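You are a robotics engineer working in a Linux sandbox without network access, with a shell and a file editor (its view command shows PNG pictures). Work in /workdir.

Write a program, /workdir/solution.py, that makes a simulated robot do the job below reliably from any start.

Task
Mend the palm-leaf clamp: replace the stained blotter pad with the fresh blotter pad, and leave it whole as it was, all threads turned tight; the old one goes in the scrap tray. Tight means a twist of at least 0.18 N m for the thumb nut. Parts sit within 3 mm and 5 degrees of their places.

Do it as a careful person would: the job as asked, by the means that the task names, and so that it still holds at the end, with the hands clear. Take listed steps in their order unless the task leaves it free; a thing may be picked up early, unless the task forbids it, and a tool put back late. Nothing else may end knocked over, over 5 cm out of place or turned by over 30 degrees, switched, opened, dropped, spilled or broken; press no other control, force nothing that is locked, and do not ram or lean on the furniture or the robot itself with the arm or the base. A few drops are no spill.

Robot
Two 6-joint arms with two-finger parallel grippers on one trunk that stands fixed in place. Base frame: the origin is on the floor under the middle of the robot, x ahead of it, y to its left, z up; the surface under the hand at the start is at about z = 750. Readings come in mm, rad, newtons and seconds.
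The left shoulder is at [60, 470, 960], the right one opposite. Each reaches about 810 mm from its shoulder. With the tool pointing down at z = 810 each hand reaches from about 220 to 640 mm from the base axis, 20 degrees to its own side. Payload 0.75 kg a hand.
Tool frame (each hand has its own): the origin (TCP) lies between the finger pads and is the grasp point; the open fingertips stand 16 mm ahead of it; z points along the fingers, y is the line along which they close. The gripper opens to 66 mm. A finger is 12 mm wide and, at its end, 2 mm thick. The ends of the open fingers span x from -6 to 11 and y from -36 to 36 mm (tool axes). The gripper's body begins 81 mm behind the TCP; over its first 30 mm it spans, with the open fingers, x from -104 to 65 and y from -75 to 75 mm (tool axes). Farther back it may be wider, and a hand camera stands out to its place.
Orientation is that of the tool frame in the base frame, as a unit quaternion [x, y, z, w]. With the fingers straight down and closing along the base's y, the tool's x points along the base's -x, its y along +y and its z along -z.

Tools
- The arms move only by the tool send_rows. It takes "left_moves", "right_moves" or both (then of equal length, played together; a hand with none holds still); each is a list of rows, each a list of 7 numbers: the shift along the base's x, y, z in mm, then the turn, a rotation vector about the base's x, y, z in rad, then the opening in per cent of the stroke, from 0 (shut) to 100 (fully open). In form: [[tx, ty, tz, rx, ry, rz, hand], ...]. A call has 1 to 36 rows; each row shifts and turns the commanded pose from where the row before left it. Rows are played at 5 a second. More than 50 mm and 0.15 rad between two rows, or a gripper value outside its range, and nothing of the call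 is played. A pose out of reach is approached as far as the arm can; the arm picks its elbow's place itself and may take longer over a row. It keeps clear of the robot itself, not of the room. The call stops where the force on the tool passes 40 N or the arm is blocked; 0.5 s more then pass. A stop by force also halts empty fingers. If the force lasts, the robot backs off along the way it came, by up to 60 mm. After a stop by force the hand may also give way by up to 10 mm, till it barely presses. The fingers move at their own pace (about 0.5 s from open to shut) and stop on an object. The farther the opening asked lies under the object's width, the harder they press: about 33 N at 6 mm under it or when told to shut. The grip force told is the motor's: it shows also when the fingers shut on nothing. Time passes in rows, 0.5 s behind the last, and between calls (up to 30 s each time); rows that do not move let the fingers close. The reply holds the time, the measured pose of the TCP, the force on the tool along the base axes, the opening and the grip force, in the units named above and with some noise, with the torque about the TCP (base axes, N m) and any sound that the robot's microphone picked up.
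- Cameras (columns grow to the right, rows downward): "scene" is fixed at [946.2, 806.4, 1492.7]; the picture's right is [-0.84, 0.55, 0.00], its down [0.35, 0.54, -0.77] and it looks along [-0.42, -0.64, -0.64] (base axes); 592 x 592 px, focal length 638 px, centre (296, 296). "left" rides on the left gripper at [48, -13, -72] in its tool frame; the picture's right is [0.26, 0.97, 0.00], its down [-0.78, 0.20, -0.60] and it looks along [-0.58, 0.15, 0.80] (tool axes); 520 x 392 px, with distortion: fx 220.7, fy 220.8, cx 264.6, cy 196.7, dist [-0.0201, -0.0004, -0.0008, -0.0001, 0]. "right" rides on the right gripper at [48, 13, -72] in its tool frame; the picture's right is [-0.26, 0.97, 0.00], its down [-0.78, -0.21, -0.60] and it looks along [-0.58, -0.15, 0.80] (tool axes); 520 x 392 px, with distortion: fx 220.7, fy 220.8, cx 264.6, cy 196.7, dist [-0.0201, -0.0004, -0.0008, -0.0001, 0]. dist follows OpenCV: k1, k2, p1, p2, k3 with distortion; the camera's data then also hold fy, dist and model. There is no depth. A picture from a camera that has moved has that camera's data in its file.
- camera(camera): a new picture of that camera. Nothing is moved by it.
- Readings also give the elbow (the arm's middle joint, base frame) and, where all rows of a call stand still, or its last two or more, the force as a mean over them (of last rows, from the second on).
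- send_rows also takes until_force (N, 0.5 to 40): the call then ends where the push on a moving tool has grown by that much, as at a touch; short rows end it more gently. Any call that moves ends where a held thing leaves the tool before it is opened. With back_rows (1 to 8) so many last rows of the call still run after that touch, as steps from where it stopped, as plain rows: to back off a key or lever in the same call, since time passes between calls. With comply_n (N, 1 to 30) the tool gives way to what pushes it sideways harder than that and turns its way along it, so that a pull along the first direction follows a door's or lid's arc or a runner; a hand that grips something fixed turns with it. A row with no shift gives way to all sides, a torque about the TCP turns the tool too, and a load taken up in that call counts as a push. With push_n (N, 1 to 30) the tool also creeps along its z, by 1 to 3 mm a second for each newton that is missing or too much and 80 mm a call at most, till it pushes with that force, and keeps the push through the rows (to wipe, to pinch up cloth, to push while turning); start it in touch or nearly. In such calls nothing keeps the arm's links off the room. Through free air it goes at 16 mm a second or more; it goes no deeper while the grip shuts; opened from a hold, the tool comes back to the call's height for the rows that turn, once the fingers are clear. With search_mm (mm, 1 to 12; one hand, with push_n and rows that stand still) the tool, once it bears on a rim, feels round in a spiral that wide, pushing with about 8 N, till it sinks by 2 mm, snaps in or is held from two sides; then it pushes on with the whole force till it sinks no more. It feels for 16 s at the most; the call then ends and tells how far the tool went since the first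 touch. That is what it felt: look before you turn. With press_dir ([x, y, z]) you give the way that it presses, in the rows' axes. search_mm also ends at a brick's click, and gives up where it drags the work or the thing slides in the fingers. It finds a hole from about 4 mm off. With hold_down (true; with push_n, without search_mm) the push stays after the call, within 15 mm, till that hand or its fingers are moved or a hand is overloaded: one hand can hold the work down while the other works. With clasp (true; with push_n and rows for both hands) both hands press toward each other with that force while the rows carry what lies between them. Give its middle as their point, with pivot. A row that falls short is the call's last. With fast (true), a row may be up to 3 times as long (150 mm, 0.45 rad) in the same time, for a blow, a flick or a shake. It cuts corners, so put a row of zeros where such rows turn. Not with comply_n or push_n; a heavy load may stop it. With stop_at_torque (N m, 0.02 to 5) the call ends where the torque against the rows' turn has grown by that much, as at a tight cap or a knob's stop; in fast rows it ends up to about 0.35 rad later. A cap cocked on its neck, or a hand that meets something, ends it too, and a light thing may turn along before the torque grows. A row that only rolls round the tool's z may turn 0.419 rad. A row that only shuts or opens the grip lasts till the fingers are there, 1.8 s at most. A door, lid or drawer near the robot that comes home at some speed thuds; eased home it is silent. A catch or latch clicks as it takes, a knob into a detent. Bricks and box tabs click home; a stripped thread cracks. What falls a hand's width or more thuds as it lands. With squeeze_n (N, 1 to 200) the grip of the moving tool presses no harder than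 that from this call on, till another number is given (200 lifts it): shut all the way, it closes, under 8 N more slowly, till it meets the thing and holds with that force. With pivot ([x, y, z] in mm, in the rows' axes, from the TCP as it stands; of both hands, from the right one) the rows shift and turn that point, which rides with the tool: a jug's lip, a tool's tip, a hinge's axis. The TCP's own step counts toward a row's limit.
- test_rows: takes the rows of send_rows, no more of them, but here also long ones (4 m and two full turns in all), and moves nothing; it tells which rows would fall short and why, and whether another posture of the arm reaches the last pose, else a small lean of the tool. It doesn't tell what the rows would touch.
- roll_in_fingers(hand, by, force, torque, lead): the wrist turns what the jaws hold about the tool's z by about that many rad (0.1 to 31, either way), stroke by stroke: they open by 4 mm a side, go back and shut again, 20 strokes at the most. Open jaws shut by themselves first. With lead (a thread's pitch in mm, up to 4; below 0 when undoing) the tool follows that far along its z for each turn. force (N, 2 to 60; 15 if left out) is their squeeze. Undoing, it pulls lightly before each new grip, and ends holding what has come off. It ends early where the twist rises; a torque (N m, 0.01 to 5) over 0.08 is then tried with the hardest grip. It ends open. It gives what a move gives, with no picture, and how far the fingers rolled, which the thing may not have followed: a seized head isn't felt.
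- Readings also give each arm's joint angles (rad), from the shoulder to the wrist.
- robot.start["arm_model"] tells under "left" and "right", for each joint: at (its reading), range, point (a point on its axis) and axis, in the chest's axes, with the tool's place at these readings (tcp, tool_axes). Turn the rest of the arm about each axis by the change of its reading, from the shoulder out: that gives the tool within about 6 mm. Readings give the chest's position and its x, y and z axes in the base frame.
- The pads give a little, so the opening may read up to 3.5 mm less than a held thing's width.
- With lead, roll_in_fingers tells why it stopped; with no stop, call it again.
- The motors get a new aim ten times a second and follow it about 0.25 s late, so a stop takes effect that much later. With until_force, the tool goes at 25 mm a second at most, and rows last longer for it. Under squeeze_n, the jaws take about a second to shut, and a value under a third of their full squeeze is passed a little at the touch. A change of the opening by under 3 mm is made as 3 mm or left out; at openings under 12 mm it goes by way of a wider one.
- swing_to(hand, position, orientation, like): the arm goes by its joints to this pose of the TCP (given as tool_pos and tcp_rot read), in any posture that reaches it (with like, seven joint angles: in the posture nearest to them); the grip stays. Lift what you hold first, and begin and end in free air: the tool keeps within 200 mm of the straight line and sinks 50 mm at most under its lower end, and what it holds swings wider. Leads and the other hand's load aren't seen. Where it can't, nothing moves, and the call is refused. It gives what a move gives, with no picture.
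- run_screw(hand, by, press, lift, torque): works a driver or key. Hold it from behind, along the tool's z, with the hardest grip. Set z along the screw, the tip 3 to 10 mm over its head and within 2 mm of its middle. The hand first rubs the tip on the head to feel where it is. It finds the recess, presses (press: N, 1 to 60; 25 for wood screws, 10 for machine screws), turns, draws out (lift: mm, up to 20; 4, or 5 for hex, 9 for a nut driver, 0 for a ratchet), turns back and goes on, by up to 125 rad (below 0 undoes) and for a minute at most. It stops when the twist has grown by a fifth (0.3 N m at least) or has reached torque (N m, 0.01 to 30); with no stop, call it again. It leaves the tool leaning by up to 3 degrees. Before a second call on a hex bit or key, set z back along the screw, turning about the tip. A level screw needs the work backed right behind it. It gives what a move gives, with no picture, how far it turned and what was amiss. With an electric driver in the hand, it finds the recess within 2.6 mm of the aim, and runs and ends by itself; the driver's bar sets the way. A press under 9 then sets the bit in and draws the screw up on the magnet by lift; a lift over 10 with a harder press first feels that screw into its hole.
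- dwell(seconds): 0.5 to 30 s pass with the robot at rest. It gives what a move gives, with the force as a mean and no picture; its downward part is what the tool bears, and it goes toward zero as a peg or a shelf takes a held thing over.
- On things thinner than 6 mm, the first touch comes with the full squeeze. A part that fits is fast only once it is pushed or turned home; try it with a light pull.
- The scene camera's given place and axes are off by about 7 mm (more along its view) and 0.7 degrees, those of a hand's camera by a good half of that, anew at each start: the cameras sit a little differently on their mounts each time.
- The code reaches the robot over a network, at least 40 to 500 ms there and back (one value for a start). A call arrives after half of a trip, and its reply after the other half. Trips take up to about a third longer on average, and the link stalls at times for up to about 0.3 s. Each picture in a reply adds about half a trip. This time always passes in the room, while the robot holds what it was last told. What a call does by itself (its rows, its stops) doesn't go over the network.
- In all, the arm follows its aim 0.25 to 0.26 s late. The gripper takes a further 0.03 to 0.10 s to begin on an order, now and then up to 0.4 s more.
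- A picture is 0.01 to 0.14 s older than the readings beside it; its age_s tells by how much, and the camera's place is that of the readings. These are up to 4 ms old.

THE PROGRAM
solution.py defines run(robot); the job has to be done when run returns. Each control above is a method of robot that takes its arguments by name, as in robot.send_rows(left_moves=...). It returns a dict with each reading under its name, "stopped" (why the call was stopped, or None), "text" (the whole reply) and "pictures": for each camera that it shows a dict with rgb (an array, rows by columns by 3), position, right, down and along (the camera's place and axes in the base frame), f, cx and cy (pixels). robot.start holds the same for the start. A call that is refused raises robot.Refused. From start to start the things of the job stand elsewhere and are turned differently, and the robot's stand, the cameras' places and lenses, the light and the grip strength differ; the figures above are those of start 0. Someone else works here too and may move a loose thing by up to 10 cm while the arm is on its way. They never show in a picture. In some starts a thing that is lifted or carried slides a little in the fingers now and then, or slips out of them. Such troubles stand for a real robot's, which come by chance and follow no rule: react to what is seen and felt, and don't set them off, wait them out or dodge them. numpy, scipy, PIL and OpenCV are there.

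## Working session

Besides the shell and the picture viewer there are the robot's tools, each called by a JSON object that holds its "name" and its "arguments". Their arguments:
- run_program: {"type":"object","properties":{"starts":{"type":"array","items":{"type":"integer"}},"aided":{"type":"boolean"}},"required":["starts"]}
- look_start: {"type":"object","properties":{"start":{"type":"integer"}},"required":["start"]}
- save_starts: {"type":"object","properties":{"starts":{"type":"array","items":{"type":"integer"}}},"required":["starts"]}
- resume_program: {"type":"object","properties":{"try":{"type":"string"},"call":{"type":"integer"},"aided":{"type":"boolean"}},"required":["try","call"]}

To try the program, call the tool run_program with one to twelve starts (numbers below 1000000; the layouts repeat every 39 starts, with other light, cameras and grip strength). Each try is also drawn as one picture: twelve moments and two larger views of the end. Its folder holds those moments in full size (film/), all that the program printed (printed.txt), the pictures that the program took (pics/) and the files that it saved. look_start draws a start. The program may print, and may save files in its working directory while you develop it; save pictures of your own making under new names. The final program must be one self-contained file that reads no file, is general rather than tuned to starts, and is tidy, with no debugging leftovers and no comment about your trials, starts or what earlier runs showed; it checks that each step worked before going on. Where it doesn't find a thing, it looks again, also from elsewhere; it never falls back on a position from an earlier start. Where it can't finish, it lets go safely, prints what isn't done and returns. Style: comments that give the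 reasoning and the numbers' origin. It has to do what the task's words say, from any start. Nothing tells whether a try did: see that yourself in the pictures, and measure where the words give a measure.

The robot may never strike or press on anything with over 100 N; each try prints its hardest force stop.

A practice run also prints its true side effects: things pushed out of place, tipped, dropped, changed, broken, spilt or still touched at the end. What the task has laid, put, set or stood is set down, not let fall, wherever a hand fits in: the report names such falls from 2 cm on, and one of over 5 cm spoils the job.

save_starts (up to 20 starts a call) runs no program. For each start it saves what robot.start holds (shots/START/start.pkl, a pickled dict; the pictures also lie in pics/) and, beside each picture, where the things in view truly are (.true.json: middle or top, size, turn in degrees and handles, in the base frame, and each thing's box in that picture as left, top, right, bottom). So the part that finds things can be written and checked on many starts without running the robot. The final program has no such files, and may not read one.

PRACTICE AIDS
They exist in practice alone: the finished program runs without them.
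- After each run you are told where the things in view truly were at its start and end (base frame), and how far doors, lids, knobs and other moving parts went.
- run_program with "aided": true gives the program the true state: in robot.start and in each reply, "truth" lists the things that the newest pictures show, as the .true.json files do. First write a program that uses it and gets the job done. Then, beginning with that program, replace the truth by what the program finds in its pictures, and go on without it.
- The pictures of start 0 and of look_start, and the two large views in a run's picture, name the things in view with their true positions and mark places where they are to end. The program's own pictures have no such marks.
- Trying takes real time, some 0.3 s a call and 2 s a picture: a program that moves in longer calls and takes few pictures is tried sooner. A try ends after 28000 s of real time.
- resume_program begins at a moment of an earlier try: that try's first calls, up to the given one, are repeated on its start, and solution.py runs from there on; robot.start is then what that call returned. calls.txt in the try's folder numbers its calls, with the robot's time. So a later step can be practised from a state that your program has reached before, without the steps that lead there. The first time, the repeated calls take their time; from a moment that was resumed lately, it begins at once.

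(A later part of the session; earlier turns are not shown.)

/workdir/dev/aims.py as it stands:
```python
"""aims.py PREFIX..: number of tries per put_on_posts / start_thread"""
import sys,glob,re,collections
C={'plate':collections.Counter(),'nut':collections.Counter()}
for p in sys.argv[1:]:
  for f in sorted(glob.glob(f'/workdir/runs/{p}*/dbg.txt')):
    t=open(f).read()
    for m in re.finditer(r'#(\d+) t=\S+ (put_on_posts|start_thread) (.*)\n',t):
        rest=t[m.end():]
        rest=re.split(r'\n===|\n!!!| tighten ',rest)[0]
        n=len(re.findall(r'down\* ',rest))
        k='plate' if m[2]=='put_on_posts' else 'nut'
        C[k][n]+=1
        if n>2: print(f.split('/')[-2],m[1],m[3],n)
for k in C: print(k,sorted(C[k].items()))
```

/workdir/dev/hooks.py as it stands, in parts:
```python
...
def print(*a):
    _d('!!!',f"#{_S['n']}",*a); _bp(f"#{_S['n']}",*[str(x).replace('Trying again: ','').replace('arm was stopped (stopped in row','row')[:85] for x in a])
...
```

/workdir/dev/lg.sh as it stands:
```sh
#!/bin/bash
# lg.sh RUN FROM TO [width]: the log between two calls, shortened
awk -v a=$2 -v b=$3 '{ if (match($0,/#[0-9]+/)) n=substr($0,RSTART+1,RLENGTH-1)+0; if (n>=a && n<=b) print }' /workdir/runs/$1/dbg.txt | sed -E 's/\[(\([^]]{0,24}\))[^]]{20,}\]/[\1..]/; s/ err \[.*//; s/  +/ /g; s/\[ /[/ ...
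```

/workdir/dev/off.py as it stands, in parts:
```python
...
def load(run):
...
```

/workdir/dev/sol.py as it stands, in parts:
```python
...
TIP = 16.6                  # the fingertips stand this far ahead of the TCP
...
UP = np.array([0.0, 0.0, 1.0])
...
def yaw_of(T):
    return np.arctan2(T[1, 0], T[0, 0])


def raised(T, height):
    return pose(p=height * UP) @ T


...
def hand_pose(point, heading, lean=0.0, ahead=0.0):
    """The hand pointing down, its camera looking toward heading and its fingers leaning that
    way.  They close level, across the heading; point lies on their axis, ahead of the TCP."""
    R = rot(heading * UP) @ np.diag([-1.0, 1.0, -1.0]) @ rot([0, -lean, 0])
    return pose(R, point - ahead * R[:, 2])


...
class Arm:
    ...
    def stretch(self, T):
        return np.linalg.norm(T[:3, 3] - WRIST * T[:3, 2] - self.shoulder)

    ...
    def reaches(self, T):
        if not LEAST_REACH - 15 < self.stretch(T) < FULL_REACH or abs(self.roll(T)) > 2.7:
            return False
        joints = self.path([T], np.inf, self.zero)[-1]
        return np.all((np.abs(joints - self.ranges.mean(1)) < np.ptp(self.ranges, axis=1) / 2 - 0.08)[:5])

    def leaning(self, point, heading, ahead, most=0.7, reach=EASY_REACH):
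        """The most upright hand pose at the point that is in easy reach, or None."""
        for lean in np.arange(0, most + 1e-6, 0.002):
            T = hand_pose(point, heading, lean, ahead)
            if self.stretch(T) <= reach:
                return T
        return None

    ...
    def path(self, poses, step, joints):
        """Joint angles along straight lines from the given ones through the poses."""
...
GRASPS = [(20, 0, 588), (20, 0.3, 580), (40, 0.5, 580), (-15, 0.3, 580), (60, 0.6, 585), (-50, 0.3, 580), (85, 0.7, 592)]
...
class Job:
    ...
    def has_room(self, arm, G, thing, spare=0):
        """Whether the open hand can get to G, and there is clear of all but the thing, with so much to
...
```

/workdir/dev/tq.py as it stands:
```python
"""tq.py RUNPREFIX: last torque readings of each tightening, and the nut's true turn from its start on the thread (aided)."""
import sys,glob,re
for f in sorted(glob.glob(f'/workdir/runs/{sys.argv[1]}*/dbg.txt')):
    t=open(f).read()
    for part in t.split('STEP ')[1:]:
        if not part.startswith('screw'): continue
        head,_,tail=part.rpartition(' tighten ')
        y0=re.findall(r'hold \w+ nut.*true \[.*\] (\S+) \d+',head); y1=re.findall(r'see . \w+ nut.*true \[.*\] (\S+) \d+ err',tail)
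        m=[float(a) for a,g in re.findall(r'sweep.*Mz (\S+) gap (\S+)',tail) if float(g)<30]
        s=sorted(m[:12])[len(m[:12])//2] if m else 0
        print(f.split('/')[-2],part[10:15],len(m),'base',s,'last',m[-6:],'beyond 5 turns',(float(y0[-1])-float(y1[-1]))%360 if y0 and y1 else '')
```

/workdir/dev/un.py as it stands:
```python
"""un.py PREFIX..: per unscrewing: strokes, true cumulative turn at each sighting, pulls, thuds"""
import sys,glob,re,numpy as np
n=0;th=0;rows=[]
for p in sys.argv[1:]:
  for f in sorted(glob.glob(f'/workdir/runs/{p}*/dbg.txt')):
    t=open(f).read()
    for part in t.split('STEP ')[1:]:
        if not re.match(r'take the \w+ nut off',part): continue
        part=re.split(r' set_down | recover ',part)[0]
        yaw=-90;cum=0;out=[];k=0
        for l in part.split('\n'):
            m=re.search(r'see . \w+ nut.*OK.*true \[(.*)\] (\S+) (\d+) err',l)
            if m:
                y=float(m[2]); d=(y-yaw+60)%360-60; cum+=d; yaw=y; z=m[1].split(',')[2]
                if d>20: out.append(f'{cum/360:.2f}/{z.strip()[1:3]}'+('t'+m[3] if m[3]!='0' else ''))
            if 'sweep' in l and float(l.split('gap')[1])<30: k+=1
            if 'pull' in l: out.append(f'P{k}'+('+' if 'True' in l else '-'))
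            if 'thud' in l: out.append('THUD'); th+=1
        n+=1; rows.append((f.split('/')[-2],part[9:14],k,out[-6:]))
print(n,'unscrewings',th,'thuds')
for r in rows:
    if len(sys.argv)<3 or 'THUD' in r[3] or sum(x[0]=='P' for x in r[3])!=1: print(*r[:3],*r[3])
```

{"name": "run_program", "arguments": {"starts": [2342,2349,2351,2369,2362,2372,2378,2356,2343,2345,2350,2358], "aided": true}}

```text
start 2342: the program ran to its end; ended at 1554 s after 818 calls; force stops 0; side effects: none; picture: runs/043_start2342/film.png
truly, at the start (base frame, mm): blotter pad middle [510.0, 115.0, 770.0], turned -90.0 degrees; dark leaf bundle middle [510.0, 115.0, 781.0], turned -90.0 degrees; fresh blotter pad middle [583.0, -257.0, 755.0], turned -87.0 degrees; pale leaf bundle middle [510.0, 115.0, 804.0], turned -90.0 degrees; blotter pad middle [510.0, 115.0, 816.0], turned -90.0 degrees; clamp board middle [510.0, 115.0, 829.0], turned -90.0 degrees; thumb nut middle [510.0, 180.0, 845.0], turned -90.0 degrees; thumb nut middle [510.0, 50.0, 845.0], turned -90.0 degrees; stained blotter pad middle [510.0, 115.0, 793.0], turned -90.0 degrees; scrap top [480.0, -225.0, 754.0], turned -90.0 degrees; scrap tray middle [480.0, -225.0, 761.0], turned -90.0 degrees; clamp bed middle [510.0, 115.0, 797.0], turned -90.0 degrees
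truly, at the end (base frame, mm): blotter pad middle [506.0, 116.0, 770.0], turned -92.0 degrees; dark leaf bundle middle [506.0, 116.0, 781.0], turned -92.0 degrees; fresh blotter pad middle [505.0, 116.0, 793.0], turned -92.0 degrees; pale leaf bundle middle [506.0, 117.0, 804.0], turned -92.0 degrees; blotter pad middle [505.0, 116.0, 816.0], turned -92.0 degrees; clamp board middle [505.0, 117.0, 829.0], turned -92.0 degrees; thumb nut middle [507.0, 181.0, 845.0], turned -43.0 degrees; thumb nut middle [503.0, 52.0, 845.0], turned -53.0 degrees; stained blotter pad middle [480.0, -230.0, 759.0], turned -90.0 degrees; scrap top [480.0, -225.0, 754.0], turned -90.0 degrees; scrap tray middle [480.0, -225.0, 761.0], turned -90.0 degrees; leaflet middle [521.0, 508.0, 883.0], turned -95.0 degrees; clamp bed middle [505.0, 116.0, 797.0], turned -92.0 degrees
#305 the left row 13 (left hand): the held thing left the tool; the commanded pose is now 
END 1554.1

start 2349: the program ran to its end; ended at 1396 s after 804 calls; force stops 0; side effects: none; picture: runs/043_start2349/film.png
truly, at the start (base frame, mm): blotter pad middle [510.0, 115.0, 770.0], turned -90.0 degrees; dark leaf bundle middle [510.0, 115.0, 781.0], turned -90.0 degrees; fresh blotter pad middle [604.0, -166.0, 755.0], turned -93.0 degrees; pale leaf bundle middle [510.0, 115.0, 804.0], turned -90.0 degrees; blotter pad middle [510.0, 115.0, 816.0], turned -90.0 degrees; clamp board middle [510.0, 115.0, 829.0], turned -90.0 degrees; thumb nut middle [510.0, 180.0, 845.0], turned -90.0 degrees; thumb nut middle [510.0, 50.0, 845.0], turned -90.0 degrees; stained blotter pad middle [510.0, 115.0, 793.0], turned -90.0 degrees; scrap top [480.0, -225.0, 754.0], turned -90.0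 degrees; scrap tray middle [480.0, -225.0, 761.0], turned -90.0 degrees; clamp bed middle [510.0, 115.0, 797.0], turned -90.0 degrees; leaflet middle [541.0, 491.0, 883.0], turned -90.0 degrees
truly, at the end (base frame, mm): blotter pad middle [506.0, 115.0, 770.0], turned -91.0 degrees; dark leaf bundle middle [506.0, 115.0, 781.0], turned -91.0 degrees; fresh blotter pad middle [507.0, 114.0, 793.0], turned -91.0 degrees; pale leaf bundle middle [506.0, 114.0, 804.0], turned -91.0 degrees; blotter pad middle [506.0, 115.0, 816.0], turned -91.0 degrees; clamp board middle [506.0, 116.0, 829.0], turned -91.0 degrees; thumb nut middle [508.0, 180.0, 845.0], turned -56.0 degrees; thumb nut middle [506.0, 50.0, 845.0], turned -72.0 degrees; stained blotter pad middle [481.0, -225.0, 759.0], turned -90.0 degrees; scrap top [480.0, -225.0, 754.0], turned -90.0 degrees; scrap tray middle [480.0, -225.0, 761.0], turned -90.0 degrees; leaflet middle [541.0, 491.0, 883.0], turned -90.0 degrees; clamp bed middle [507.0, 115.0, 797.0], turned -91.0 degrees
END 1396.0

start 2351: the program ran to its end; ended at 1519 s after 903 calls; force stops 0; side effects: none; picture: runs/043_start2351/film.png
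truly, at the start (base frame, mm): blotter pad middle [510.0, 165.0, 770.0], turned -90.0 degrees; dark leaf bundle middle [510.0, 165.0, 781.0], turned -90.0 degrees; fresh blotter pad middle [614.0, -194.0, 755.0], turned -84.0 degrees; pale leaf bundle middle [510.0, 165.0, 804.0], turned -90.0 degrees; blotter pad middle [510.0, 165.0, 816.0], turned -90.0 degrees; clamp board middle [510.0, 165.0, 829.0], turned -90.0 degrees; thumb nut middle [510.0, 230.0, 845.0], turned -90.0 degrees; thumb nut middle [510.0, 100.0, 845.0], turned -90.0 degrees; stained blotter pad middle [510.0, 165.0, 793.0], turned -90.0 degrees; scrap top [480.0, -175.0, 754.0], turned -90.0 degrees; clamp bed middle [510.0, 165.0, 797.0], turned -90.0 degrees; leaflet middle [523.0, 546.0, 883.0], turned -92.0 degrees; scrap tray middle [480.0, -175.0, 761.0], turned -90.0 degrees
truly, at the end (base frame, mm): blotter pad middle [508.0, 166.0, 770.0], turned -91.0 degrees; dark leaf bundle middle [508.0, 166.0, 781.0], turned -91.0 degrees; fresh blotter pad middle [509.0, 167.0, 793.0], turned -91.0 degrees; pale leaf bundle middle [509.0, 165.0, 804.0], turned -91.0 degrees; blotter pad middle [508.0, 165.0, 816.0], turned -91.0 degrees; clamp board middle [508.0, 165.0, 829.0], turned -91.0 degrees; thumb nut middle [510.0, 231.0, 845.0], turned -138.0 degrees; thumb nut middle [508.0, 101.0, 845.0], turned -58.0 degrees; stained blotter pad middle [482.0, -180.0, 759.0], turned -90.0 degrees; scrap top [480.0, -175.0, 754.0], turned -90.0 degrees; scrap tray middle [480.0, -175.0, 761.0], turned -90.0 degrees; leaflet middle [523.0, 546.0, 883.0], turned -92.0 degrees; clamp bed middle [509.0, 166.0, 797.0], turned -91.0 degrees
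#405 the right hand can't get round the fresh pad.
#411 the right hand can't get round the fresh pad.
#417 the right hand can't get round the fresh pad.
#429 the right hand can't get round the fresh pad.
#622 the fingers don't come to rest beside the left nut.
END 1519.4

start 2369: the program ran to its end; ended at 989 s after 657 calls; force stops 0; side effects: none; picture: runs/043_start2369/film.png
truly, at the start (base frame, mm): blotter pad middle [460.0, 165.0, 770.0], turned -90.0 degrees; dark leaf bundle middle [460.0, 165.0, 781.0], turned -90.0 degrees; fresh blotter pad middle [560.0, -289.0, 755.0], turned 99.0 degrees; pale leaf bundle middle [460.0, 165.0, 804.0], turned -90.0 degrees; blotter pad middle [460.0, 165.0, 816.0], turned -90.0 degrees; clamp board middle [460.0, 165.0, 829.0], turned -90.0 degrees; thumb nut middle [460.0, 230.0, 845.0], turned -90.0 degrees; thumb nut middle [460.0, 100.0, 845.0], turned -90.0 degrees; stained blotter pad middle [460.0, 165.0, 793.0], turned -90.0 degrees; scrap top [430.0, -175.0, 754.0], turned -90.0 degrees; scrap tray middle [430.0, -175.0, 761.0], turned -90.0 degrees; clamp bed middle [460.0, 165.0, 797.0], turned -90.0 degrees; leaflet middle [462.0, 562.0, 883.0], turned -83.0 degrees; fanned book middle [730.0, 88.0, 853.0], turned -71.0 degrees
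truly, at the end (base frame, mm): blotter pad middle [461.0, 164.0, 770.0], turned -90.0 degrees; dark leaf bundle middle [461.0, 164.0, 781.0], turned -90.0 degrees; fresh blotter pad middle [460.0, 164.0, 793.0], turned 90.0 degrees; pale leaf bundle middle [460.0, 164.0, 804.0], turned -90.0 degrees; blotter pad middle [459.0, 164.0, 816.0], turned -90.0 degrees; clamp board middle [460.0, 164.0, 829.0], turned -90.0 degrees; thumb nut middle [460.0, 229.0, 845.0], turned -57.0 degrees; thumb nut middle [460.0, 99.0, 845.0], turned -62.0 degrees; stained blotter pad middle [431.0, -180.0, 759.0], turned -90.0 degrees; scrap top [430.0, -175.0, 754.0], turned -90.0 degrees; scrap tray middle [430.0, -175.0, 761.0], turned -90.0 degrees; leaflet middle [462.0, 562.0, 883.0], turned -83.0 degrees; clamp bed middle [460.0, 164.0, 797.0], turned -90.0 degrees
END 989.0

start 2362: the program ran to its end; ended at 1211 s after 685 calls; force stops 0; side effects: none; picture: runs/043_start2362/film.png
truly, at the start (base frame, mm): blotter pad middle [410.0, -35.0, 770.0], turned -90.0 degrees; dark leaf bundle middle [410.0, -35.0, 781.0], turned -90.0 degrees; fresh blotter pad middle [544.0, -368.0, 755.0], turned -90.0 degrees; pale leaf bundle middle [410.0, -35.0, 804.0], turned -90.0 degrees; blotter pad middle [410.0, -35.0, 816.0], turned -90.0 degrees; clamp board middle [410.0, -35.0, 829.0], turned -90.0 degrees; thumb nut middle [410.0, 30.0, 845.0], turned -90.0 degrees; thumb nut middle [410.0, -100.0, 845.0], turned -90.0 degrees; stained blotter pad middle [410.0, -35.0, 793.0], turned -90.0 degrees; scrap top [380.0, -375.0, 754.0], turned -90.0 degrees; clamp bed middle [410.0, -35.0, 797.0], turned -90.0 degrees; scrap tray middle [380.0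, -375.0, 761.0], turned -90.0 degrees; fanned book middle [680.0, -112.0, 853.0], turned -71.0 degrees; leaflet middle [425.0, 357.0, 883.0], turned -85.0 degrees; fanned book middle [710.0, -452.0, 865.0], turned -53.0 degrees; toppled book middle [718.0, 76.0, 765.0], turned -174.0 degrees
truly, at the end (base frame, mm): blotter pad middle [408.0, -36.0, 770.0], turned -90.0 degrees; dark leaf bundle middle [408.0, -36.0, 781.0], turned -90.0 degrees; fresh blotter pad middle [407.0, -38.0, 793.0], turned -90.0 degrees; pale leaf bundle middle [407.0, -37.0, 804.0], turned -90.0 degrees; blotter pad middle [408.0, -36.0, 816.0], turned -90.0 degrees; clamp board middle [407.0, -37.0, 829.0], turned -90.0 degrees; thumb nut middle [408.0, 29.0, 845.0], turned -59.0 degrees; thumb nut middle [408.0, -101.0, 845.0], turned -48.0 degrees; stained blotter pad middle [381.0, -377.0, 759.0], turned -90.0 degrees; scrap top [380.0, -375.0, 754.0], turned -90.0 degrees; leaflet middle [425.0, 357.0, 883.0], turned -85.0 degrees; scrap tray middle [380.0, -375.0, 761.0], turned -90.0 degrees; clamp bed middle [408.0, -36.0, 797.0], turned -90.0 degrees
END 1211.0

start 2372: the program ran to its end; ended at 1241 s after 669 calls; force stops 0; side effects: none; picture: runs/043_start2372/film.png
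truly, at the start (base frame, mm): blotter pad middle [410.0, 165.0, 770.0], turned -90.0 degrees; dark leaf bundle middle [410.0, 165.0, 781.0], turned -90.0 degrees; fresh blotter pad middle [528.0, -183.0, 755.0], turned -88.0 degrees; pale leaf bundle middle [410.0, 165.0, 804.0], turned -90.0 degrees; blotter pad middle [410.0, 165.0, 816.0], turned -90.0 degrees; clamp board middle [410.0, 165.0, 829.0], turned -90.0 degrees; thumb nut middle [410.0, 230.0, 845.0], turned -90.0 degrees; thumb nut middle [410.0, 100.0, 845.0], turned -90.0 degrees; stained blotter pad middle [410.0, 165.0, 793.0], turned -90.0 degrees; scrap top [380.0, -175.0, 754.0], turned -90.0 degrees; scrap tray middle [380.0, -175.0, 761.0], turned -90.0 degrees; clamp bed middle [410.0, 165.0, 797.0], turned -90.0 degrees; fanned book middle [680.0, 88.0, 853.0], turned -71.0 degrees; leaflet middle [418.0, 553.0, 883.0], turned -81.0 degrees; fanned book middle [710.0, -252.0, 865.0], turned -53.0 degrees; toppled book middle [718.0, 275.0, 765.0], turned -174.0 degrees
truly, at the end (base frame, mm): blotter pad middle [409.0, 165.0, 770.0], turned -90.0 degrees; dark leaf bundle middle [409.0, 165.0, 781.0], turned -90.0 degrees; fresh blotter pad middle [409.0, 165.0, 793.0], turned -90.0 degrees; pale leaf bundle middle [409.0, 165.0, 804.0], turned -90.0 degrees; blotter pad middle [408.0, 166.0, 816.0], turned -90.0 degrees; clamp board middle [408.0, 165.0, 829.0], turned -90.0 degrees; thumb nut middle [409.0, 231.0, 845.0], turned -56.0 degrees; thumb nut middle [409.0, 101.0, 845.0], turned -55.0 degrees; stained blotter pad middle [379.0, -175.0, 759.0], turned -90.0 degrees; scrap top [380.0, -175.0, 754.0], turned -90.0 degrees; scrap tray middle [380.0, -175.0, 761.0],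 turned -90.0 degrees; leaflet middle [418.0, 553.0, 883.0], turned -81.0 degrees; clamp bed middle [409.0, 166.0, 797.0], turned -90.0 degrees
#418 the left row 5 (left hand): the held thing left the tool; the commanded pose is now t
END 1241.0

start 2378: the program ran to its end; ended at 1430 s after 769 calls; force stops 0; side effects: none; picture: runs/043_start2378/film.png
truly, at the start (base frame, mm): blotter pad middle [460.0, 65.0, 770.0], turned -90.0 degrees; dark leaf bundle middle [460.0, 65.0, 781.0], turned -90.0 degrees; fresh blotter pad middle [566.0, -186.0, 755.0], turned 78.0 degrees; pale leaf bundle middle [460.0, 65.0, 804.0], turned -90.0 degrees; blotter pad middle [460.0, 65.0, 816.0], turned -90.0 degrees; clamp board middle [460.0, 65.0, 829.0], turned -90.0 degrees; thumb nut middle [460.0, 130.0, 845.0], turned -90.0 degrees; thumb nut middle [460.0, 0.0, 845.0], turned -90.0 degrees; stained blotter pad middle [460.0, 65.0, 793.0], turned -90.0 degrees; scrap top [430.0, -275.0, 754.0], turned -90.0 degrees; scrap tray middle [430.0, -275.0, 761.0], turned -90.0 degrees; clamp bed middle [460.0, 65.0, 797.0], turned -90.0 degrees; leaflet middle [474.0, 445.0, 883.0], turned -97.0 degrees; fanned book middle [730.0, -12.0, 853.0], turned -71.0 degrees
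truly, at the end (base frame, mm): blotter pad middle [457.0, 66.0, 770.0], turned -90.0 degrees; dark leaf bundle middle [457.0, 66.0, 781.0], turned -90.0 degrees; fresh blotter pad middle [457.0, 66.0, 793.0], turned 90.0 degrees; pale leaf bundle middle [457.0, 67.0, 804.0], turned -90.0 degrees; blotter pad middle [457.0, 66.0, 816.0], turned -90.0 degrees; clamp board middle [457.0, 66.0, 829.0], turned -90.0 degrees; thumb nut middle [458.0, 131.0, 845.0], turned -29.0 degrees; thumb nut middle [458.0, 1.0, 845.0], turned -30.0 degrees; stained blotter pad middle [429.0, -277.0, 759.0], turned -90.0 degrees; scrap top [430.0, -275.0, 754.0], turned -90.0 degrees; leaflet middle [474.0, 445.0, 883.0], turned -97.0 degrees; scrap tray middle [430.0, -275.0, 761.0], turned -90.0 degrees; clamp bed middle [458.0, 66.0, 797.0], turned -90.0 degrees
END 1429.8

start 2356: the program ran to its end; ended at 1172 s after 676 calls; force stops 0; side effects: none; picture: runs/043_start2356/film.png
truly, at the start (base frame, mm): blotter pad middle [410.0, 15.0, 770.0], turned -90.0 degrees; dark leaf bundle middle [410.0, 15.0, 781.0], turned -90.0 degrees; fresh blotter pad middle [527.0, -382.0, 755.0], turned -93.0 degrees; pale leaf bundle middle [410.0, 15.0, 804.0], turned -90.0 degrees; blotter pad middle [410.0, 15.0, 816.0], turned -90.0 degrees; clamp board middle [410.0, 15.0, 829.0], turned -90.0 degrees; thumb nut middle [410.0, 80.0, 845.0], turned -90.0 degrees; thumb nut middle [410.0, -50.0, 845.0], turned -90.0 degrees; stained blotter pad middle [410.0, 15.0, 793.0], turned -90.0 degrees; scrap top [394.0, -337.0, 754.0], turned 89.0 degrees; scrap tray middle [394.0, -337.0, 761.0], turned 89.0 degrees; clamp bed middle [410.0, 15.0, 797.0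], turned -90.0 degrees; fanned book middle [710.0, -402.0, 865.0], turned -53.0 degrees; fanned book middle [680.0, -62.0, 853.0], turned -71.0 degrees; leaflet middle [426.0, 403.0, 883.0], turned -94.0 degrees; fanned book middle [768.0, -464.0, 863.0], turned 145.0 degrees
truly, at the end (base frame, mm): blotter pad middle [411.0, 16.0, 770.0], turned -90.0 degrees; dark leaf bundle middle [411.0, 16.0, 781.0], turned -90.0 degrees; fresh blotter pad middle [410.0, 16.0, 793.0], turned -89.0 degrees; pale leaf bundle middle [410.0, 16.0, 804.0], turned -89.0 degrees; blotter pad middle [409.0, 16.0, 816.0], turned -90.0 degrees; clamp board middle [410.0, 15.0, 829.0], turned -90.0 degrees; thumb nut middle [409.0, 81.0, 845.0], turned -48.0 degrees; thumb nut middle [410.0, -49.0, 845.0], turned 29.0 degrees; stained blotter pad middle [396.0, -335.0, 759.0], turned -92.0 degrees; scrap top [394.0, -337.0, 754.0], turned 89.0 degrees; leaflet middle [426.0, 403.0, 883.0], turned -94.0 degrees; scrap tray middle [394.0, -337.0, 761.0], turned 89.0 degrees; clamp bed middle [410.0, 16.0, 797.0], turned -90.0 degrees
END 1172.3

start 2343: the program ran to its end; ended at 1344 s after 760 calls; force stops 0; side effects: none; picture: runs/043_start2343/film.png
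truly, at the start (base frame, mm): blotter pad middle [460.0, 115.0, 770.0], turned -90.0 degrees; dark leaf bundle middle [460.0, 115.0, 781.0], turned -90.0 degrees; fresh blotter pad middle [546.0, -194.0, 755.0], turned -90.0 degrees; pale leaf bundle middle [460.0, 115.0, 804.0], turned -90.0 degrees; blotter pad middle [460.0, 115.0, 816.0], turned -90.0 degrees; clamp board middle [460.0, 115.0, 829.0], turned -90.0 degrees; thumb nut middle [460.0, 180.0, 845.0], turned -90.0 degrees; thumb nut middle [460.0, 50.0, 845.0], turned -90.0 degrees; stained blotter pad middle [460.0, 115.0, 793.0], turned -90.0 degrees; scrap top [430.0, -225.0, 754.0], turned -90.0 degrees; clamp bed middle [460.0, 115.0, 797.0], turned -90.0 degrees; scrap tray middle [430.0, -225.0, 761.0], turned -90.0 degrees; leaflet middle [458.0, 492.0, 883.0], turned -95.0 degrees; fanned book middle [730.0, 38.0, 853.0], turned -71.0 degrees
truly, at the end (base frame, mm): blotter pad middle [458.0, 117.0, 770.0], turned -91.0 degrees; dark leaf bundle middle [458.0, 117.0, 781.0], turned -91.0 degrees; fresh blotter pad middle [458.0, 117.0, 793.0], turned -90.0 degrees; pale leaf bundle middle [457.0, 118.0, 804.0], turned -90.0 degrees; blotter pad middle [457.0, 118.0, 816.0], turned -90.0 degrees; clamp board middle [458.0, 117.0, 829.0], turned -91.0 degrees; thumb nut middle [459.0, 182.0, 845.0], turned -57.0 degrees; thumb nut middle [458.0, 52.0, 845.0], turned -34.0 degrees; stained blotter pad middle [430.0, -228.0, 759.0], turned -90.0 degrees; scrap top [430.0, -225.0, 754.0], turned -90.0 degrees; leaflet middle [458.0, 492.0, 883.0], turned -95.0 degrees; scrap tray middle [430.0, -225.0, 761.0], turned -90.0 degrees; clamp bed middle [458.0, 117.0, 797.0], turned -90.0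 degrees
END 1343.8

start 2345: the program ran to its end; ended at 1466 s after 771 calls; force stops 0; side effects: none; picture: runs/043_start2345/film.png
truly, at the start (base frame, mm): blotter pad middle [410.0, 65.0, 770.0], turned -90.0 degrees; dark leaf bundle middle [410.0, 65.0, 781.0], turned -90.0 degrees; fresh blotter pad middle [530.0, -248.0, 755.0], turned 91.0 degrees; pale leaf bundle middle [410.0, 65.0, 804.0], turned -90.0 degrees; blotter pad middle [410.0, 65.0, 816.0], turned -90.0 degrees; clamp board middle [410.0, 65.0, 829.0], turned -90.0 degrees; thumb nut middle [410.0, 130.0, 845.0], turned -90.0 degrees; thumb nut middle [410.0, 0.0, 845.0], turned -90.0 degrees; stained blotter pad middle [410.0, 65.0, 793.0], turned -90.0 degrees; scrap top [380.0, -275.0, 754.0], turned -90.0 degrees; clamp bed middle [410.0, 65.0, 797.0], turned -90.0 degrees; scrap tray middle [380.0, -275.0, 761.0], turned -90.0 degrees
truly, at the end (base frame, mm): blotter pad middle [408.0, 66.0, 770.0], turned -91.0 degrees; dark leaf bundle middle [408.0, 66.0, 781.0], turned -91.0 degrees; fresh blotter pad middle [407.0, 66.0, 793.0], turned 89.0 degrees; pale leaf bundle middle [407.0, 66.0, 804.0], turned -91.0 degrees; blotter pad middle [407.0, 67.0, 816.0], turned -91.0 degrees; clamp board middle [407.0, 67.0, 829.0], turned -91.0 degrees; thumb nut middle [409.0, 132.0, 845.0], turned 164.0 degrees; thumb nut middle [406.0, 2.0, 845.0], turned 1.0 degrees; stained blotter pad middle [381.0, -277.0, 759.0], turned -90.0 degrees; scrap top [380.0, -275.0, 754.0], turned -90.0 degrees; leaflet middle [405.0, 469.0, 883.0], turned -89.0 degrees; scrap tray middle [380.0, -275.0, 761.0], turned -90.0 degrees; clamp bed middle [408.0, 67.0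, 797.0], turned -91.0 degrees
#245 the left row 21 (left hand): the held thing left the tool; the commanded pose is now 
#508 the fingers don't come to rest beside the left nut.
END 1465.9

start 2350: the program ran to its end; ended at 1140 s after 714 calls; force stops 0; side effects: none; picture: runs/043_start2350/film.png
truly, at the start (base frame, mm): blotter pad middle [410.0, 115.0, 770.0], turned -90.0 degrees; dark leaf bundle middle [410.0, 115.0, 781.0], turned -90.0 degrees; fresh blotter pad middle [508.0, -231.0, 755.0], turned -78.0 degrees; pale leaf bundle middle [410.0, 115.0, 804.0], turned -90.0 degrees; blotter pad middle [410.0, 115.0, 816.0], turned -90.0 degrees; clamp board middle [410.0, 115.0, 829.0], turned -90.0 degrees; thumb nut middle [410.0, 180.0, 845.0], turned -90.0 degrees; thumb nut middle [410.0, 50.0, 845.0], turned -90.0 degrees; stained blotter pad middle [410.0, 115.0, 793.0], turned -90.0 degrees; scrap top [380.0, -225.0, 754.0], turned -90.0 degrees; clamp bed middle [410.0, 115.0, 797.0], turned -90.0 degrees; scrap tray middle [380.0, -225.0, 761.0], turned -90.0 degrees; fanned book middle [680.0, 38.0, 853.0], turned -71.0 degrees; leaflet middle [408.0, 509.0, 883.0], turned -99.0 degrees
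truly, at the end (base frame, mm): blotter pad middle [409.0, 115.0, 770.0], turned -91.0 degrees; dark leaf bundle middle [409.0, 115.0, 781.0], turned -91.0 degrees; fresh blotter pad middle [408.0, 114.0, 793.0], turned -91.0 degrees; pale leaf bundle middle [409.0, 115.0, 804.0], turned -91.0 degrees; blotter pad middle [408.0, 115.0, 816.0], turned -91.0 degrees; clamp board middle [409.0, 116.0, 829.0], turned -91.0 degrees; thumb nut middle [409.0, 180.0, 845.0], turned -59.0 degrees; thumb nut middle [406.0, 50.0, 845.0], turned -67.0 degrees; stained blotter pad middle [379.0, -223.0, 759.0], turned -89.0 degrees; scrap top [380.0, -225.0, 754.0], turned -90.0 degrees; leaflet middle [408.0, 509.0, 883.0], turned -99.0 degrees; scrap tray middle [380.0, -225.0, 761.0], turned -90.0 degrees; clamp bed middle [408.0, 115.0, 797.0], turned -91.0 degrees
END 1139.8

start 2358: the program ran to its end; ended at 1788 s after 822 calls; force stops 0; side effects: none; picture: runs/043_start2358/film.png
truly, at the start (base frame, mm): blotter pad middle [460.0, 115.0, 770.0], turned -90.0 degrees; dark leaf bundle middle [460.0, 115.0, 781.0], turned -90.0 degrees; fresh blotter pad middle [555.0, -329.0, 755.0], turned 73.0 degrees; pale leaf bundle middle [460.0, 115.0, 804.0], turned -90.0 degrees; blotter pad middle [460.0, 115.0, 816.0], turned -90.0 degrees; clamp board middle [460.0, 115.0, 829.0], turned -90.0 degrees; thumb nut middle [460.0, 180.0, 845.0], turned -90.0 degrees; thumb nut middle [460.0, 50.0, 845.0], turned -90.0 degrees; stained blotter pad middle [460.0, 115.0, 793.0], turned -90.0 degrees; scrap top [430.0, -225.0, 754.0], turned -90.0 degrees; clamp bed middle [460.0, 115.0, 797.0], turned -90.0 degrees; scrap tray middle [430.0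, -225.0, 761.0], turned -90.0 degrees; leaflet middle [461.0, 500.0, 883.0], turned -84.0 degrees
truly, at the end (base frame, mm): blotter pad middle [459.0, 115.0, 770.0], turned -91.0 degrees; dark leaf bundle middle [459.0, 115.0, 781.0], turned -91.0 degrees; fresh blotter pad middle [458.0, 115.0, 793.0], turned 90.0 degrees; pale leaf bundle middle [458.0, 115.0, 804.0], turned -90.0 degrees; blotter pad middle [458.0, 115.0, 816.0], turned -91.0 degrees; clamp board middle [458.0, 115.0, 829.0], turned -90.0 degrees; thumb nut middle [459.0, 181.0, 845.0], turned -73.0 degrees; thumb nut middle [458.0, 51.0, 845.0], turned -21.0 degrees; stained blotter pad middle [431.0, -224.0, 759.0], turned -91.0 degrees; scrap top [430.0, -225.0, 754.0], turned -90.0 degrees; leaflet middle [461.0, 500.0, 883.0], turned -84.0 degrees; scrap tray middle [430.0, -225.0, 761.0], turned -90.0 degrees; clamp bed middle [459.0, 116.0, 797.0], turned -91.0 degrees
END 1787.9
```

```bash
cd /workdir; python dev/un.py 043; python dev/tq.py 043 | cut -c1-200; python dev/aims.py 043; dev/lg.sh 043_start2351 395 445 190
```

```text
24 unscrewings 0 thuds
043_start2342 left  11 2.94/48 3.44/48 3.94/49 4.43/49 4.93/50 P11+
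043_start2342 right 22 4.29/49 4.54/49 4.80/50 5.06/50 5.31/50 P22+
043_start2343 left  11 2.94/48 3.44/48 3.93/49 4.43/49 4.93/50 P11+
043_start2343 right 22 4.28/49 4.55/49 4.80/50 5.05/50 5.30/50 P22+
043_start2345 left  11 2.94/48 3.43/48 3.93/49 4.43/49 4.93/50 P11+
043_start2345 right 22 4.29/49 4.54/49 4.79/50 5.04/50 5.29/50 P22+
043_start2349 left  11 2.99/48 3.48/48 3.95/49 4.44/49 4.94/50 P11+
043_start2349 right 22 4.20/49 4.44/49 4.69/49 4.94/50 5.19/50 P22+
043_start2350 left  11 2.94/48 3.44/48 3.93/49 4.43/49 4.93/50 P11+
043_start2350 right 11 2.93/48 3.43/48 3.93/49 4.43/49 4.92/50 P11+
043_start2351 left  11 2.94/48 3.44/48 3.94/49 4.44/49 4.94/50 P11+
043_start2351 right 22 4.21/49 4.45/49 4.70/49 4.95/50 5.20/50 P22+
043_start2356 left  11 2.99/48 3.48/48 3.98/49 4.48/49 4.97/50 P11+
043_start2356 right 11 3.01/48 3.51/48 4.01/49 4.51/49 5.02/50 P11+
043_start2358 left  11 2.94/48 3.43/48 3.93/49 4.43/49 4.93/50 P11+
043_start2358 right 22 4.30/49 4.56/49 4.81/50 5.06/50 5.31/50 P22+
043_start2362 left  11 2.99/48 3.48/48 3.98/49 4.47/49 4.94/50 P11+
043_start2362 right 11 3.01/48 3.51/48 4.01/49 4.51/49 5.02/50 P11+
043_start2369 left  11 2.97/48 3.44/48 3.94/49 4.44/49 4.94/50 P11+
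043_start2369 right 11 2.94/48 3.44/48 3.94/49 4.44/49 4.94/50 P11+
043_start2372 left  11 2.99/48 3.48/48 3.98/49 4.47/49 4.94/50 P11+
043_start2372 right 11 2.99/48 3.48/48 3.96/49 4.44/49 4.94/50 P11+
043_start2378 left  11 2.99/48 3.49/48 3.98/49 4.48/49 4.97/50 P11+
043_start2378 right 22 4.30/49 4.55/49 4.80/50 5.05/50 5.30/50 P22+
043_start2342 left  24 base 0.03 last [0.14, 0.25, 0.23, 0.26, 0.29, 0.3] beyond 5 turns 110.0
043_start2342 right 26 base 0.09 last [0.06, 0.02, 0.09, 0.22, 0.35, 0.39] beyond 5 turns 167.0
043_start2343 left  24 base 0.07 last [0.0, 0.16, 0.18, 0.31, 0.33, 0.37] beyond 5 turns 123.0
043_start2343 right 26 base 0.05 last [0.18, 0.26, 0.26, 0.29, 0.39, 0.4] beyond 5 turns 144.0
043_start2345 left  27 base 0.03 last [0.05, 0.11, 0.18, 0.2, 0.29, 0.35] beyond 5 turns 173.0
043_start2345 right 23 base 0.04 last [0.04, 0.03, 0.07, 0.26, 0.32, 0.33] beyond 5 turns 127.0
043_start2349 left  29 base 0.03 last [0.09, 0.22, 0.22, 0.28, 0.31, 0.37] beyond 5 turns 124.0
043_start2349 right 25 base 0.06 last [0.03, 0.18, 0.26, 0.29, 0.35, 0.4] beyond 5 turns 141.0
043_start2350 left  27 base 0.03 last [0.11, 0.19, 0.22, 0.22, 0.29, 0.35] beyond 5 turns 123.0
043_start2350 right 27 base 0.03 last [0.02, 0.05, 0.19, 0.2, 0.32, 0.3] beyond 5 turns 132.0
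043_start2351 left  27 base 0.03 last [0.13, 0.18, 0.24, 0.27, 0.33, 0.36] beyond 5 turns 116.0
043_start2351 right 25 base 0.06 last [0.02, 0.06, 0.17, 0.27, 0.37, 0.35] beyond 5 turns 131.0
043_start2356 left  23 base 0.04 last [0.03, 0.11, 0.21, 0.26, 0.32, 0.32] beyond 5 turns 115.0
043_start2356 right 26 base 0.03 last [0.09, 0.03, 0.1, 0.23, 0.3, 0.34] beyond 5 turns 113.0
043_start2358 left  23 base 0.03 last [0.0, 0.07, 0.11, 0.25, 0.32, 0.37] beyond 5 turns 143.0
043_start2358 right 24 base 0.04 last [0.06, 0.05, 0.15, 0.28, 0.32, 0.32] beyond 5 turns 132.0
043_start2362 left  25 base 0.04 last [0.28, 0.3, 0.29, 0.27, 0.37, 0.4] beyond 5 turns 127.0
043_start2362 right 25 base 0.03 last [-0.02, 0.05, 0.1, 0.16, 0.35, 0.4] beyond 5 turns 159.0
043_start2369 left  24 base 0.05 last [0.12, 0.21, 0.29, 0.3, 0.38, 0.37] beyond 5 turns 126.0
043_start2369 right 23 base 0.05 last [0.0, 0.07, 0.2, 0.26, 0.31, 0.36] beyond 5 turns 130.0
043_start2372 left  24 base 0.06 last [0.17, 0.18, 0.28, 0.28, 0.33, 0.37] beyond 5 turns 123.0
043_start2372 right 24 base 0.03 last [0.03, 0.03, 0.0, 0.19, 0.3, 0.32] beyond 5 turns 124.0
043_start2378 left  25 base 0.02 last [0.06, 0.03, 0.12, 0.19, 0.29, 0.3] beyond 5 turns 109.0
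043_start2378 right 27 base 0.07 last [0.23, 0.31, 0.28, 0.3, 0.37, 0.38] beyond 5 turns 137.0
043_start2342 589 ['left', 'right nut'] 7
043_start2349 455 ['left', 'top pad'] 3
043_start2349 500 ['left', 'board'] 4
043_start2350 371 ['left', 'pale bundle'] 3
043_start2350 459 ['left', 'board'] 3
043_start2356 308 ['left', 'fresh pad'] 4
043_start2358 402 ['left', 'fresh pad'] 3
043_start2369 329 ['left', 'fresh pad'] 4
plate [(0, 1), (1, 35), (2, 6), (3, 4), (4, 3)]
nut [(0, 2), (1, 17), (2, 6), (7, 1)]
 #395 down r [486. -192. 800.] miss [-1.8 -0.3 -0.1] [-0.3 0.3 0.1] F [-1.8, -0.6, -1.2] r 511
 #396 see r scrap tray [(0.95, 0)] OK [485.3 -178.9 750. ] 90.7 true [480.0, -175.0, 761.0] -90.0 0
 #397 down* r [486. -199. 773.] miss [0.7 1.3 1.5] [0.2 -0.3 0.1] F [-2.8, -1.1, 1.2] r 506
 #400 move r [486. -198. 820.] miss [0.6 0.2 0.9] [0.1 -0.2 0. ] F [2.3, 2.0, -6.2] r 509
 #401 see r stained pad [(1.0, 0)] OK [487.5 -178.6 754. ] 90.6 true [482.0, -180.0, 759.0] -90.0 0
=== #401 t=702.7 STEP put the fresh pad on
#401 t=702.7 take_plate ['right', 'fresh pad']
#401 t=702.7 pull_clear ['right', 'fresh pad']
 #402 move r [615. -192. 829.] miss [-0.1 -1.6 0.1] [-0.1 0.4 0.2] F [-13.0, -6.3, 0.5] r 578
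 #403 see r fresh pad [(1.0, 0)] OK [615.5 -194.8 750. ] 96.4 true [614.0, -194.0, 755.0] -84.0 0
 #404 move r [623. -262. 827.] miss [1.6 -1.7 -1.4] [-0.1 0. -0.3] F [-15.9, -2.9, 0.9] r 586
 #405 see r fresh pad [(0.87, 1)] OK [615. -196.9 750. ] 97.0 true [614.0, -194.0, 755.0] -84.0 0
!!! #405 Trying again: the right hand can't get round the fresh pad.
 #408 move r [625. -264. 887.] miss [2.3 -1.5 -1.6] [-0.1 -0.2 0.1] F [-0.5, 0.1, -5.2] r 595
 #409 see r fresh pad [(0.86, 0)] OK [614.3 -197.8 750. ] 97.0 true [614.0, -194.0, 755.0] -84.0 0
#409 t=715.7 take_plate ['right', 'fresh pad']
 #410 move r [623. -265. 827.] miss [1.4 -1.1 -2.9] [0. -0.4 -0.1] F [1.7, -0.1, 3.2] r 586
 #411 see r fresh pad [(0.86, 0)] OK [615. -196.2 750. ] 97.0 true [614.0, -194.0, 755.0] -84.0 0
!!! #411 Trying again: the right hand can't get round the fresh pad.
 #414 move r [624. -266. 884.] miss [-1.7 -1.1 -2.5] [-0.2 0.1 -0.1] F [3.7, 0.3, -6.1] r 593
 #415 see r fresh pad [(0.87, 0)] OK [614.3 -196.7 750. ] 97.0 true [614.0, -194.0, 755.0] -84.0 0
#415 t=722.7 take_plate ['right', 'fresh pad']
 #416 move r [623. -264. 827.] miss [1. 1.1 1.6] [0.2 -0.1 -0. ] F [1.9, 1.2, 2.1] r 586
 #417 see r fresh pad [(0.96, 0)] OK [614.6 -196. 750. ] 97.0 true [614.0, -194.0, 755.0] -84.0 0
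!!! #417 Trying again: the right hand can't get round the fresh pad.
 #420 move r [624. -263. 889.] miss [-0.8 -1.6 -5. ] [-0.4 0.6 0. ] F [2.2, -0.4, -5.4] r 593
 #421 see r fresh pad [(0.87, 0)] OK [613.8 -196.9 750. ] 97.0 true [614.0, -194.0, 755.0] -84.0 0
#421 t=729.3 take_plate ['right', 'fresh pad']
 #422 move r [622. -264. 827.] miss [-0.5 0.9 0.9] [0.1 -0.3 -0.1] F [1.1, 0.4, 3.1] r 586
 #423 see r fresh pad [(0.96, 0)] OK [614.6 -195.9 750. ] 96.9 true [614.0, -194.0, 755.0] -84.0 0
 #424 down r [623. -264. 782.] miss [-0.3 -1.8 -3.8] [-0.2 0.3 -0.3] F [-1.1, -0.9, -1.4] r 584
 #425 down r [623. -264. 782.] miss [0.9 0.8 3.2] [0.2 -0. 0.2] F [-1.1, 0.6, 0.9] r 584
 #426 down r [623. -264. 782.] miss [1.4 0.9 4.1] [0.2 -0.4 -0.2] F [2.5, 0.5, 1.1] r 584
 #427 down r [623. -264. 782.] miss [0.7 -1.6 1.1] [-0.2 -0. -0.1] F [-11.6, -2.4, 2.1] r 584
 #428 down r [623. -264. 782.] miss [-0.2 0.1 0.3] [0.1 -0. 0. ] F [1.5, -1.0, 1.0] r 584
 #429 see r fresh pad [(0.99, 1)] OK [614.4 -194.5 750. ] 97.0 true [614.0, -194.0, 755.0] -84.0 0
!!! #429 Trying again: the right hand can't get round the fresh pad.
 #432 move r [623. -264. 843.] miss [-1.3 -0.6 -2.6] [-0.2 0.4 0.2] F [3.9, 0.4, -4.5] r 586
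 #433 see r fresh pad [(0.96, 0)] OK [614.1 -195.6 750. ] 96.9 true [614.0, -194.0, 755.0] -84.0 0
#433 t=749.7 take_plate ['right', 'fresh pad']
 #434 move r [622. -263. 827.] miss [-0.6 0.1 -4.8] [0. 0.7 -0.1] F [-12.1, -2.0, 1.9] r 586
 #435 see r fresh pad [(0.96, 0)] OK [613.9 -195.6 750. ] 96.9 true [614.0, -194.0, 755.0] -84.0 0
 #436 down r [622. -263. 782.] miss [-0.1 0.7 2.1] [0.1 -0.2 0.1] F [-13.0, -2.5, 2.3] r 584
 #437 down r [622. -263. 782.] miss [-0.6 0.7 0.4] [0.1 -0. 0.1] F [-12.4, -2.5, 1.0] r 584
 #438 see r fresh pad [(1.0, 1)] OK [614.4 -194.2 750. ] 96.9 true [614.0, -194.0, 755.0] -84.0 0
 #439 down r [623. -262. 772.] miss [0.9 0.9 2.4] [0.1 -0.1 0. ] F [1.9, 0.1, 0.9] r 584
 #440 down r [623. -262. 772.] miss [1.1 -0.1 1.9] [0. -0. -0.1] F [-13.9, -2.0, 0.5] r 584
 #441 grip fresh pad gap 49.4 force 32.9 moved [0.5 0. -0.3]
 #442 move* r [624. -262. 804.] miss [-1.1 -1.2 -3.8] [-0.3 0.4 0.1] F [1.4, 0.7, -5.7] r 585
 #443 hold fresh pad [(1.0, 0)] OK gap 49.4 moved [1.4 0.6 0.8] [-0.4 -0.1 0.5] at [614. -193.9 782.5] tilt [0. 0.2] true [615.0, -194.0, 783.0] -83.0 0
#443 t=769.3 set_down ['right']
 #444 move r [340. -125. 800.] miss [1.6 0.6 0.9] [0. -0.6 -0. ] F [-4.3, -4.9, 2.4] r 371
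 #445 hold fresh pad [(1.0, 0)] OK gap 49.4 moved [-0. -0. 0.] [-0. 0. -0.] at [341.9 -54.4 782.9] tilt [-0.6 -0. ] true [340.0, -66.0, 778.0] -91.0 1
```

```bash
cd /workdir && ls runs/043_start2351/ck_4*; cat > /tmp/c.py <<'EOF'
import sys,pickle,types; sys.path.insert(0,'/workdir/dev')
import sol
from sol import *
np.set_printoptions(precision=2,suppress=True,linewidth=200)
job,n,rec=pickle.load(open(sys.argv[1],'rb'))
arm=job.arms[1]; plate=job.fresh; P=plate.pose
heading = yaw_of(P) + np.pi * np.round((0.85 * arm.heading - yaw_of(P)) / np.pi)
for offset,most,reach in GRASPS:
    point = P[:3, 3] - offset * np.array([np.cos(heading), np.sin(heading), 0])
    G = arm.leaning(point + 0.4 * plate.height * UP, heading, TIP, 0.9, reach)
    if G is None: print(offset,None); continue
    print(offset,most,reach,'lean',round(np.arccos(-G[2,2]),3),'room',[job.has_room(arm,raised(G,7*np.hypot(*G[:2,2])),plate,s) for s in (-1,1,4)],arm.reaches(G))
print([round(arm.stretch(hand_pose(P[:3,3]-o*np.array([np.cos(heading), np.sin(heading), 0]),heading,l,TIP))) for o in (60,85) for l in (0,.3,.5,.6,.7,.8)])
EOF
python /tmp/c.py runs/043_start2351/ck_405.pkl; dev/lg.sh 043_start2351 606 626 170; dev/lg.sh 043_start2345 490 510 170
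```

```text
runs/043_start2351/ck_401.pkl
runs/043_start2351/ck_405.pkl
runs/043_start2351/ck_411.pkl
runs/043_start2351/ck_417.pkl
runs/043_start2351/ck_429.pkl
20 0 588 lean 0.604 room [np.False_, np.False_, np.False_] False
20 None
40 None
-15 None
60 None
-50 None
85 0.7 592 lean 0.108 room [np.False_, np.False_, np.False_] False
[602, 590, 586, 585, 586, 587, 596, 587, 585, 585, 586, 588]
 #608 move l [515. 182. 889.] miss [0.6 0.1 0.3] [0. 0.1 0.1] F [3.9, -1.5, -3.7] r 552
 #609 see l clamp [(0.92, 1)] OK [514.2 162.1 750. ] 89.4 true [510.0, 165.0, 797.0] -90.0 0
=== #609 t=1046.1 STEP screw the left nut tight
#609 t=1046.1 start_thread ['left', 'left nut']
#609 t=1046.1 sight_posts ['left']
 #610 move l [515. 227. 900.] miss [0.9 -0.7 -0.9] [-0.2 -0.3 -0. ] F [12.5, -7.0, -0.9] r 534
 #611 see l clamp [(0.86, 0)] OK [515. 162.7 750. ] 89.6 true [510.0, 165.0, 797.0] -90.0 0
 posts [1. 0.2 0. ] [514.8 163.7] 89.55
 #612 move l [515. 229. 870.] miss [0.9 -2. 2.3] [-0.2 -0.4 -0.2] F [0.9, -0.6, 3.6] r 526
 #613 see l clamp [(0.92, 0)] OK [515.1 162.5 750. ] 89.6 true [510.0, 165.0, 797.0] -90.0 0
 posts [0.4 0.2 0. ] [514.9 162.9] 89.57
 #614 move l [515. 228. 870.] miss [0.3 -1. 2.9] [-0.1 0. -0.1] F [1.6, -0.2, 3.4] r 527
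 #615 see l clamp [(0.94, 0)] OK [514.9 162.8 750. ] 89.6 true [510.0, 165.0, 797.0] -90.0 0
 posts [0.6 0.1 0. ] [514.8 163.4] 89.58
#615 t=1056.2 take_nut ['left', 'left nut']
 #616 move l [339. 144. 825.] miss [-0.9 0.3 0.3] [-0.2 -0.2 -0.5] F [0.2, -0.5, 3.6] r 434
 #617 see l left nut [(1.0, 0)] OK [339.9 141.5 753.1] -1.0 true [335.0, 142.0, 758.0] -24.0 0
 #618 down l [340. 141. 781.] miss [-0.7 -0.7 0.4] [-0.1 0. 0.2] F [0.8, -0.4, -0.6] r 432
 #619 see l left nut [(1.0, 0)] OK [340.1 140.8 751.7] -1.0 true [335.0, 142.0, 758.0] -24.0 0
 #620 down l [340. 141. 774.] miss [0.9 -0.5 0.3] [0.1 -0.1 0. ] F [0.0, -0.1, -0.8] r 432
 #621 see l left nut [(0.34, 0)] FAIL [340.1 140.8 751.7] -1.0 true [336.0, 107.0, 758.0] -22.0 0
 #622 see l left nut [(1.0, 0), (1.0, 0)] OK [418.1 158. 750.2] -1.0 true [412.0, 161.0, 758.0] -27.0 0
!!! #622 Trying again: the fingers don't come to rest beside the left nut.
 #625 move l [341. 140. 834.] miss [-0.9 1.1 -1.5] [0.1 0.2 0.2] F [0.7, 0.3, -5.9] r 439
 #626 see l left nut [(1.0, 0)] OK [417. 158.9 750.4] -1.0 true [412.0, 161.0, 758.0] -27.0 0
 #490 move* l [423. 80. 842.] miss [-0. -0.4 1.4] [-0.3 -0. -0.1] F [-0.5, 0.2, 2.2] r 540
 #491 hold board [(0.84, 0), (0.84, 1)..] OK gap 53.2 moved [-0.2 -0. -0.1] [-0.1 -0. -0. ] at [423. 59.4 828.4] tilt [-0.1 0.3] true [410.0, 63.0, 829.0] -90.0 0
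 #494 move l [423. 80. 888.] miss [-0.2 0.1 -0.8] [-0.1 0.1 -0. ] F [1.6, -1.7, -4.6] r 548
 #495 see l clamp [(0.92, 0)] OK [423.1 58.4 750. ] 89.4 true [410.0, 64.0, 797.0] -90.0 0
=== #495 t=962.6 STEP screw the left nut tight
#495 t=962.6 start_thread ['left', 'left nut']
#495 t=962.6 sight_posts ['left']
 #496 move l [424. 123. 900.] miss [0.8 0.9 -0.1] [-0.1 -0.2 -0.2] F [9.0, -9.6, -1.2] r 521
 #497 see l clamp [(0.92, 0)] OK [422.5 59.1 750. ] 89.7 true [410.0, 64.0, 797.0] -90.0 0
 posts [0.2 0.8 0. ] [421.7 59.3] 89.72
 #498 move l [422. 124. 870.] miss [0.2 0.4 0.2] [0. -0.1 0.3] F [-2.7, 2.7, 1.8] r 512
 #499 see l clamp [(0.93, 0)] OK [423.7 59.7 750. ] 89.8 true [410.0, 64.0, 797.0] -90.0 0
 posts [0. 1. 0.] [422.7 59.7] 89.75
 #500 move l [423. 125. 870.] miss [-0.6 -1.8 0.7] [-0.5 -0.1 0. ] F [1.1, -1.4, 2.0] r 512
 #501 see l clamp [(0.91, 0)] OK [423.6 59.6 750. ] 89.7 true [410.0, 64.0, 797.0] -90.0 0
 posts [0.2 0.6 0. ] [423. 59.8] 89.73
#501 t=973.3 take_nut ['left', 'left nut']
 #502 move l [264. 110. 824.] miss [1.1 0. 1. ] [-0.1 -0.1 -0.1] F [0.2, -0.6, 3.6] r 418
 #503 see l left nut [(1.0, 0)] OK [262.8 110.8 751.2] 0.2 true [249.0, 114.0, 758.0] -25.0 0
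 #504 down l [263. 111. 779.] miss [-0.2 0. 0.7] [-0.1 0.1 -0.1] F [-3.0, 2.7, 0.1] r 412
 #505 see l left nut [(1.0, 0)] OK [263.3 110.7 750.3] 0.2 true [249.0, 114.0, 758.0] -25.0 0
 #506 down l [263. 111. 772.] miss [-1.2 0.6 -1.1] [0.2 0.1 0.3] F [-2.8, 3.1, -0.9] r 413
 #507 see l left nut [(0.06, 0)] FAIL [263.3 110.7 750.3] 0.2 true [250.0, 78.0, 758.0] 45.0 0
 #508 see l left nut [(1.0, 0), (0.97, 0)] OK [346.3 143.6 749. ] 0.2 true [331.0, 147.0, 758.0] -22.0 0
!!! #508 Trying again: the fingers don't come to rest beside the left nut.
```

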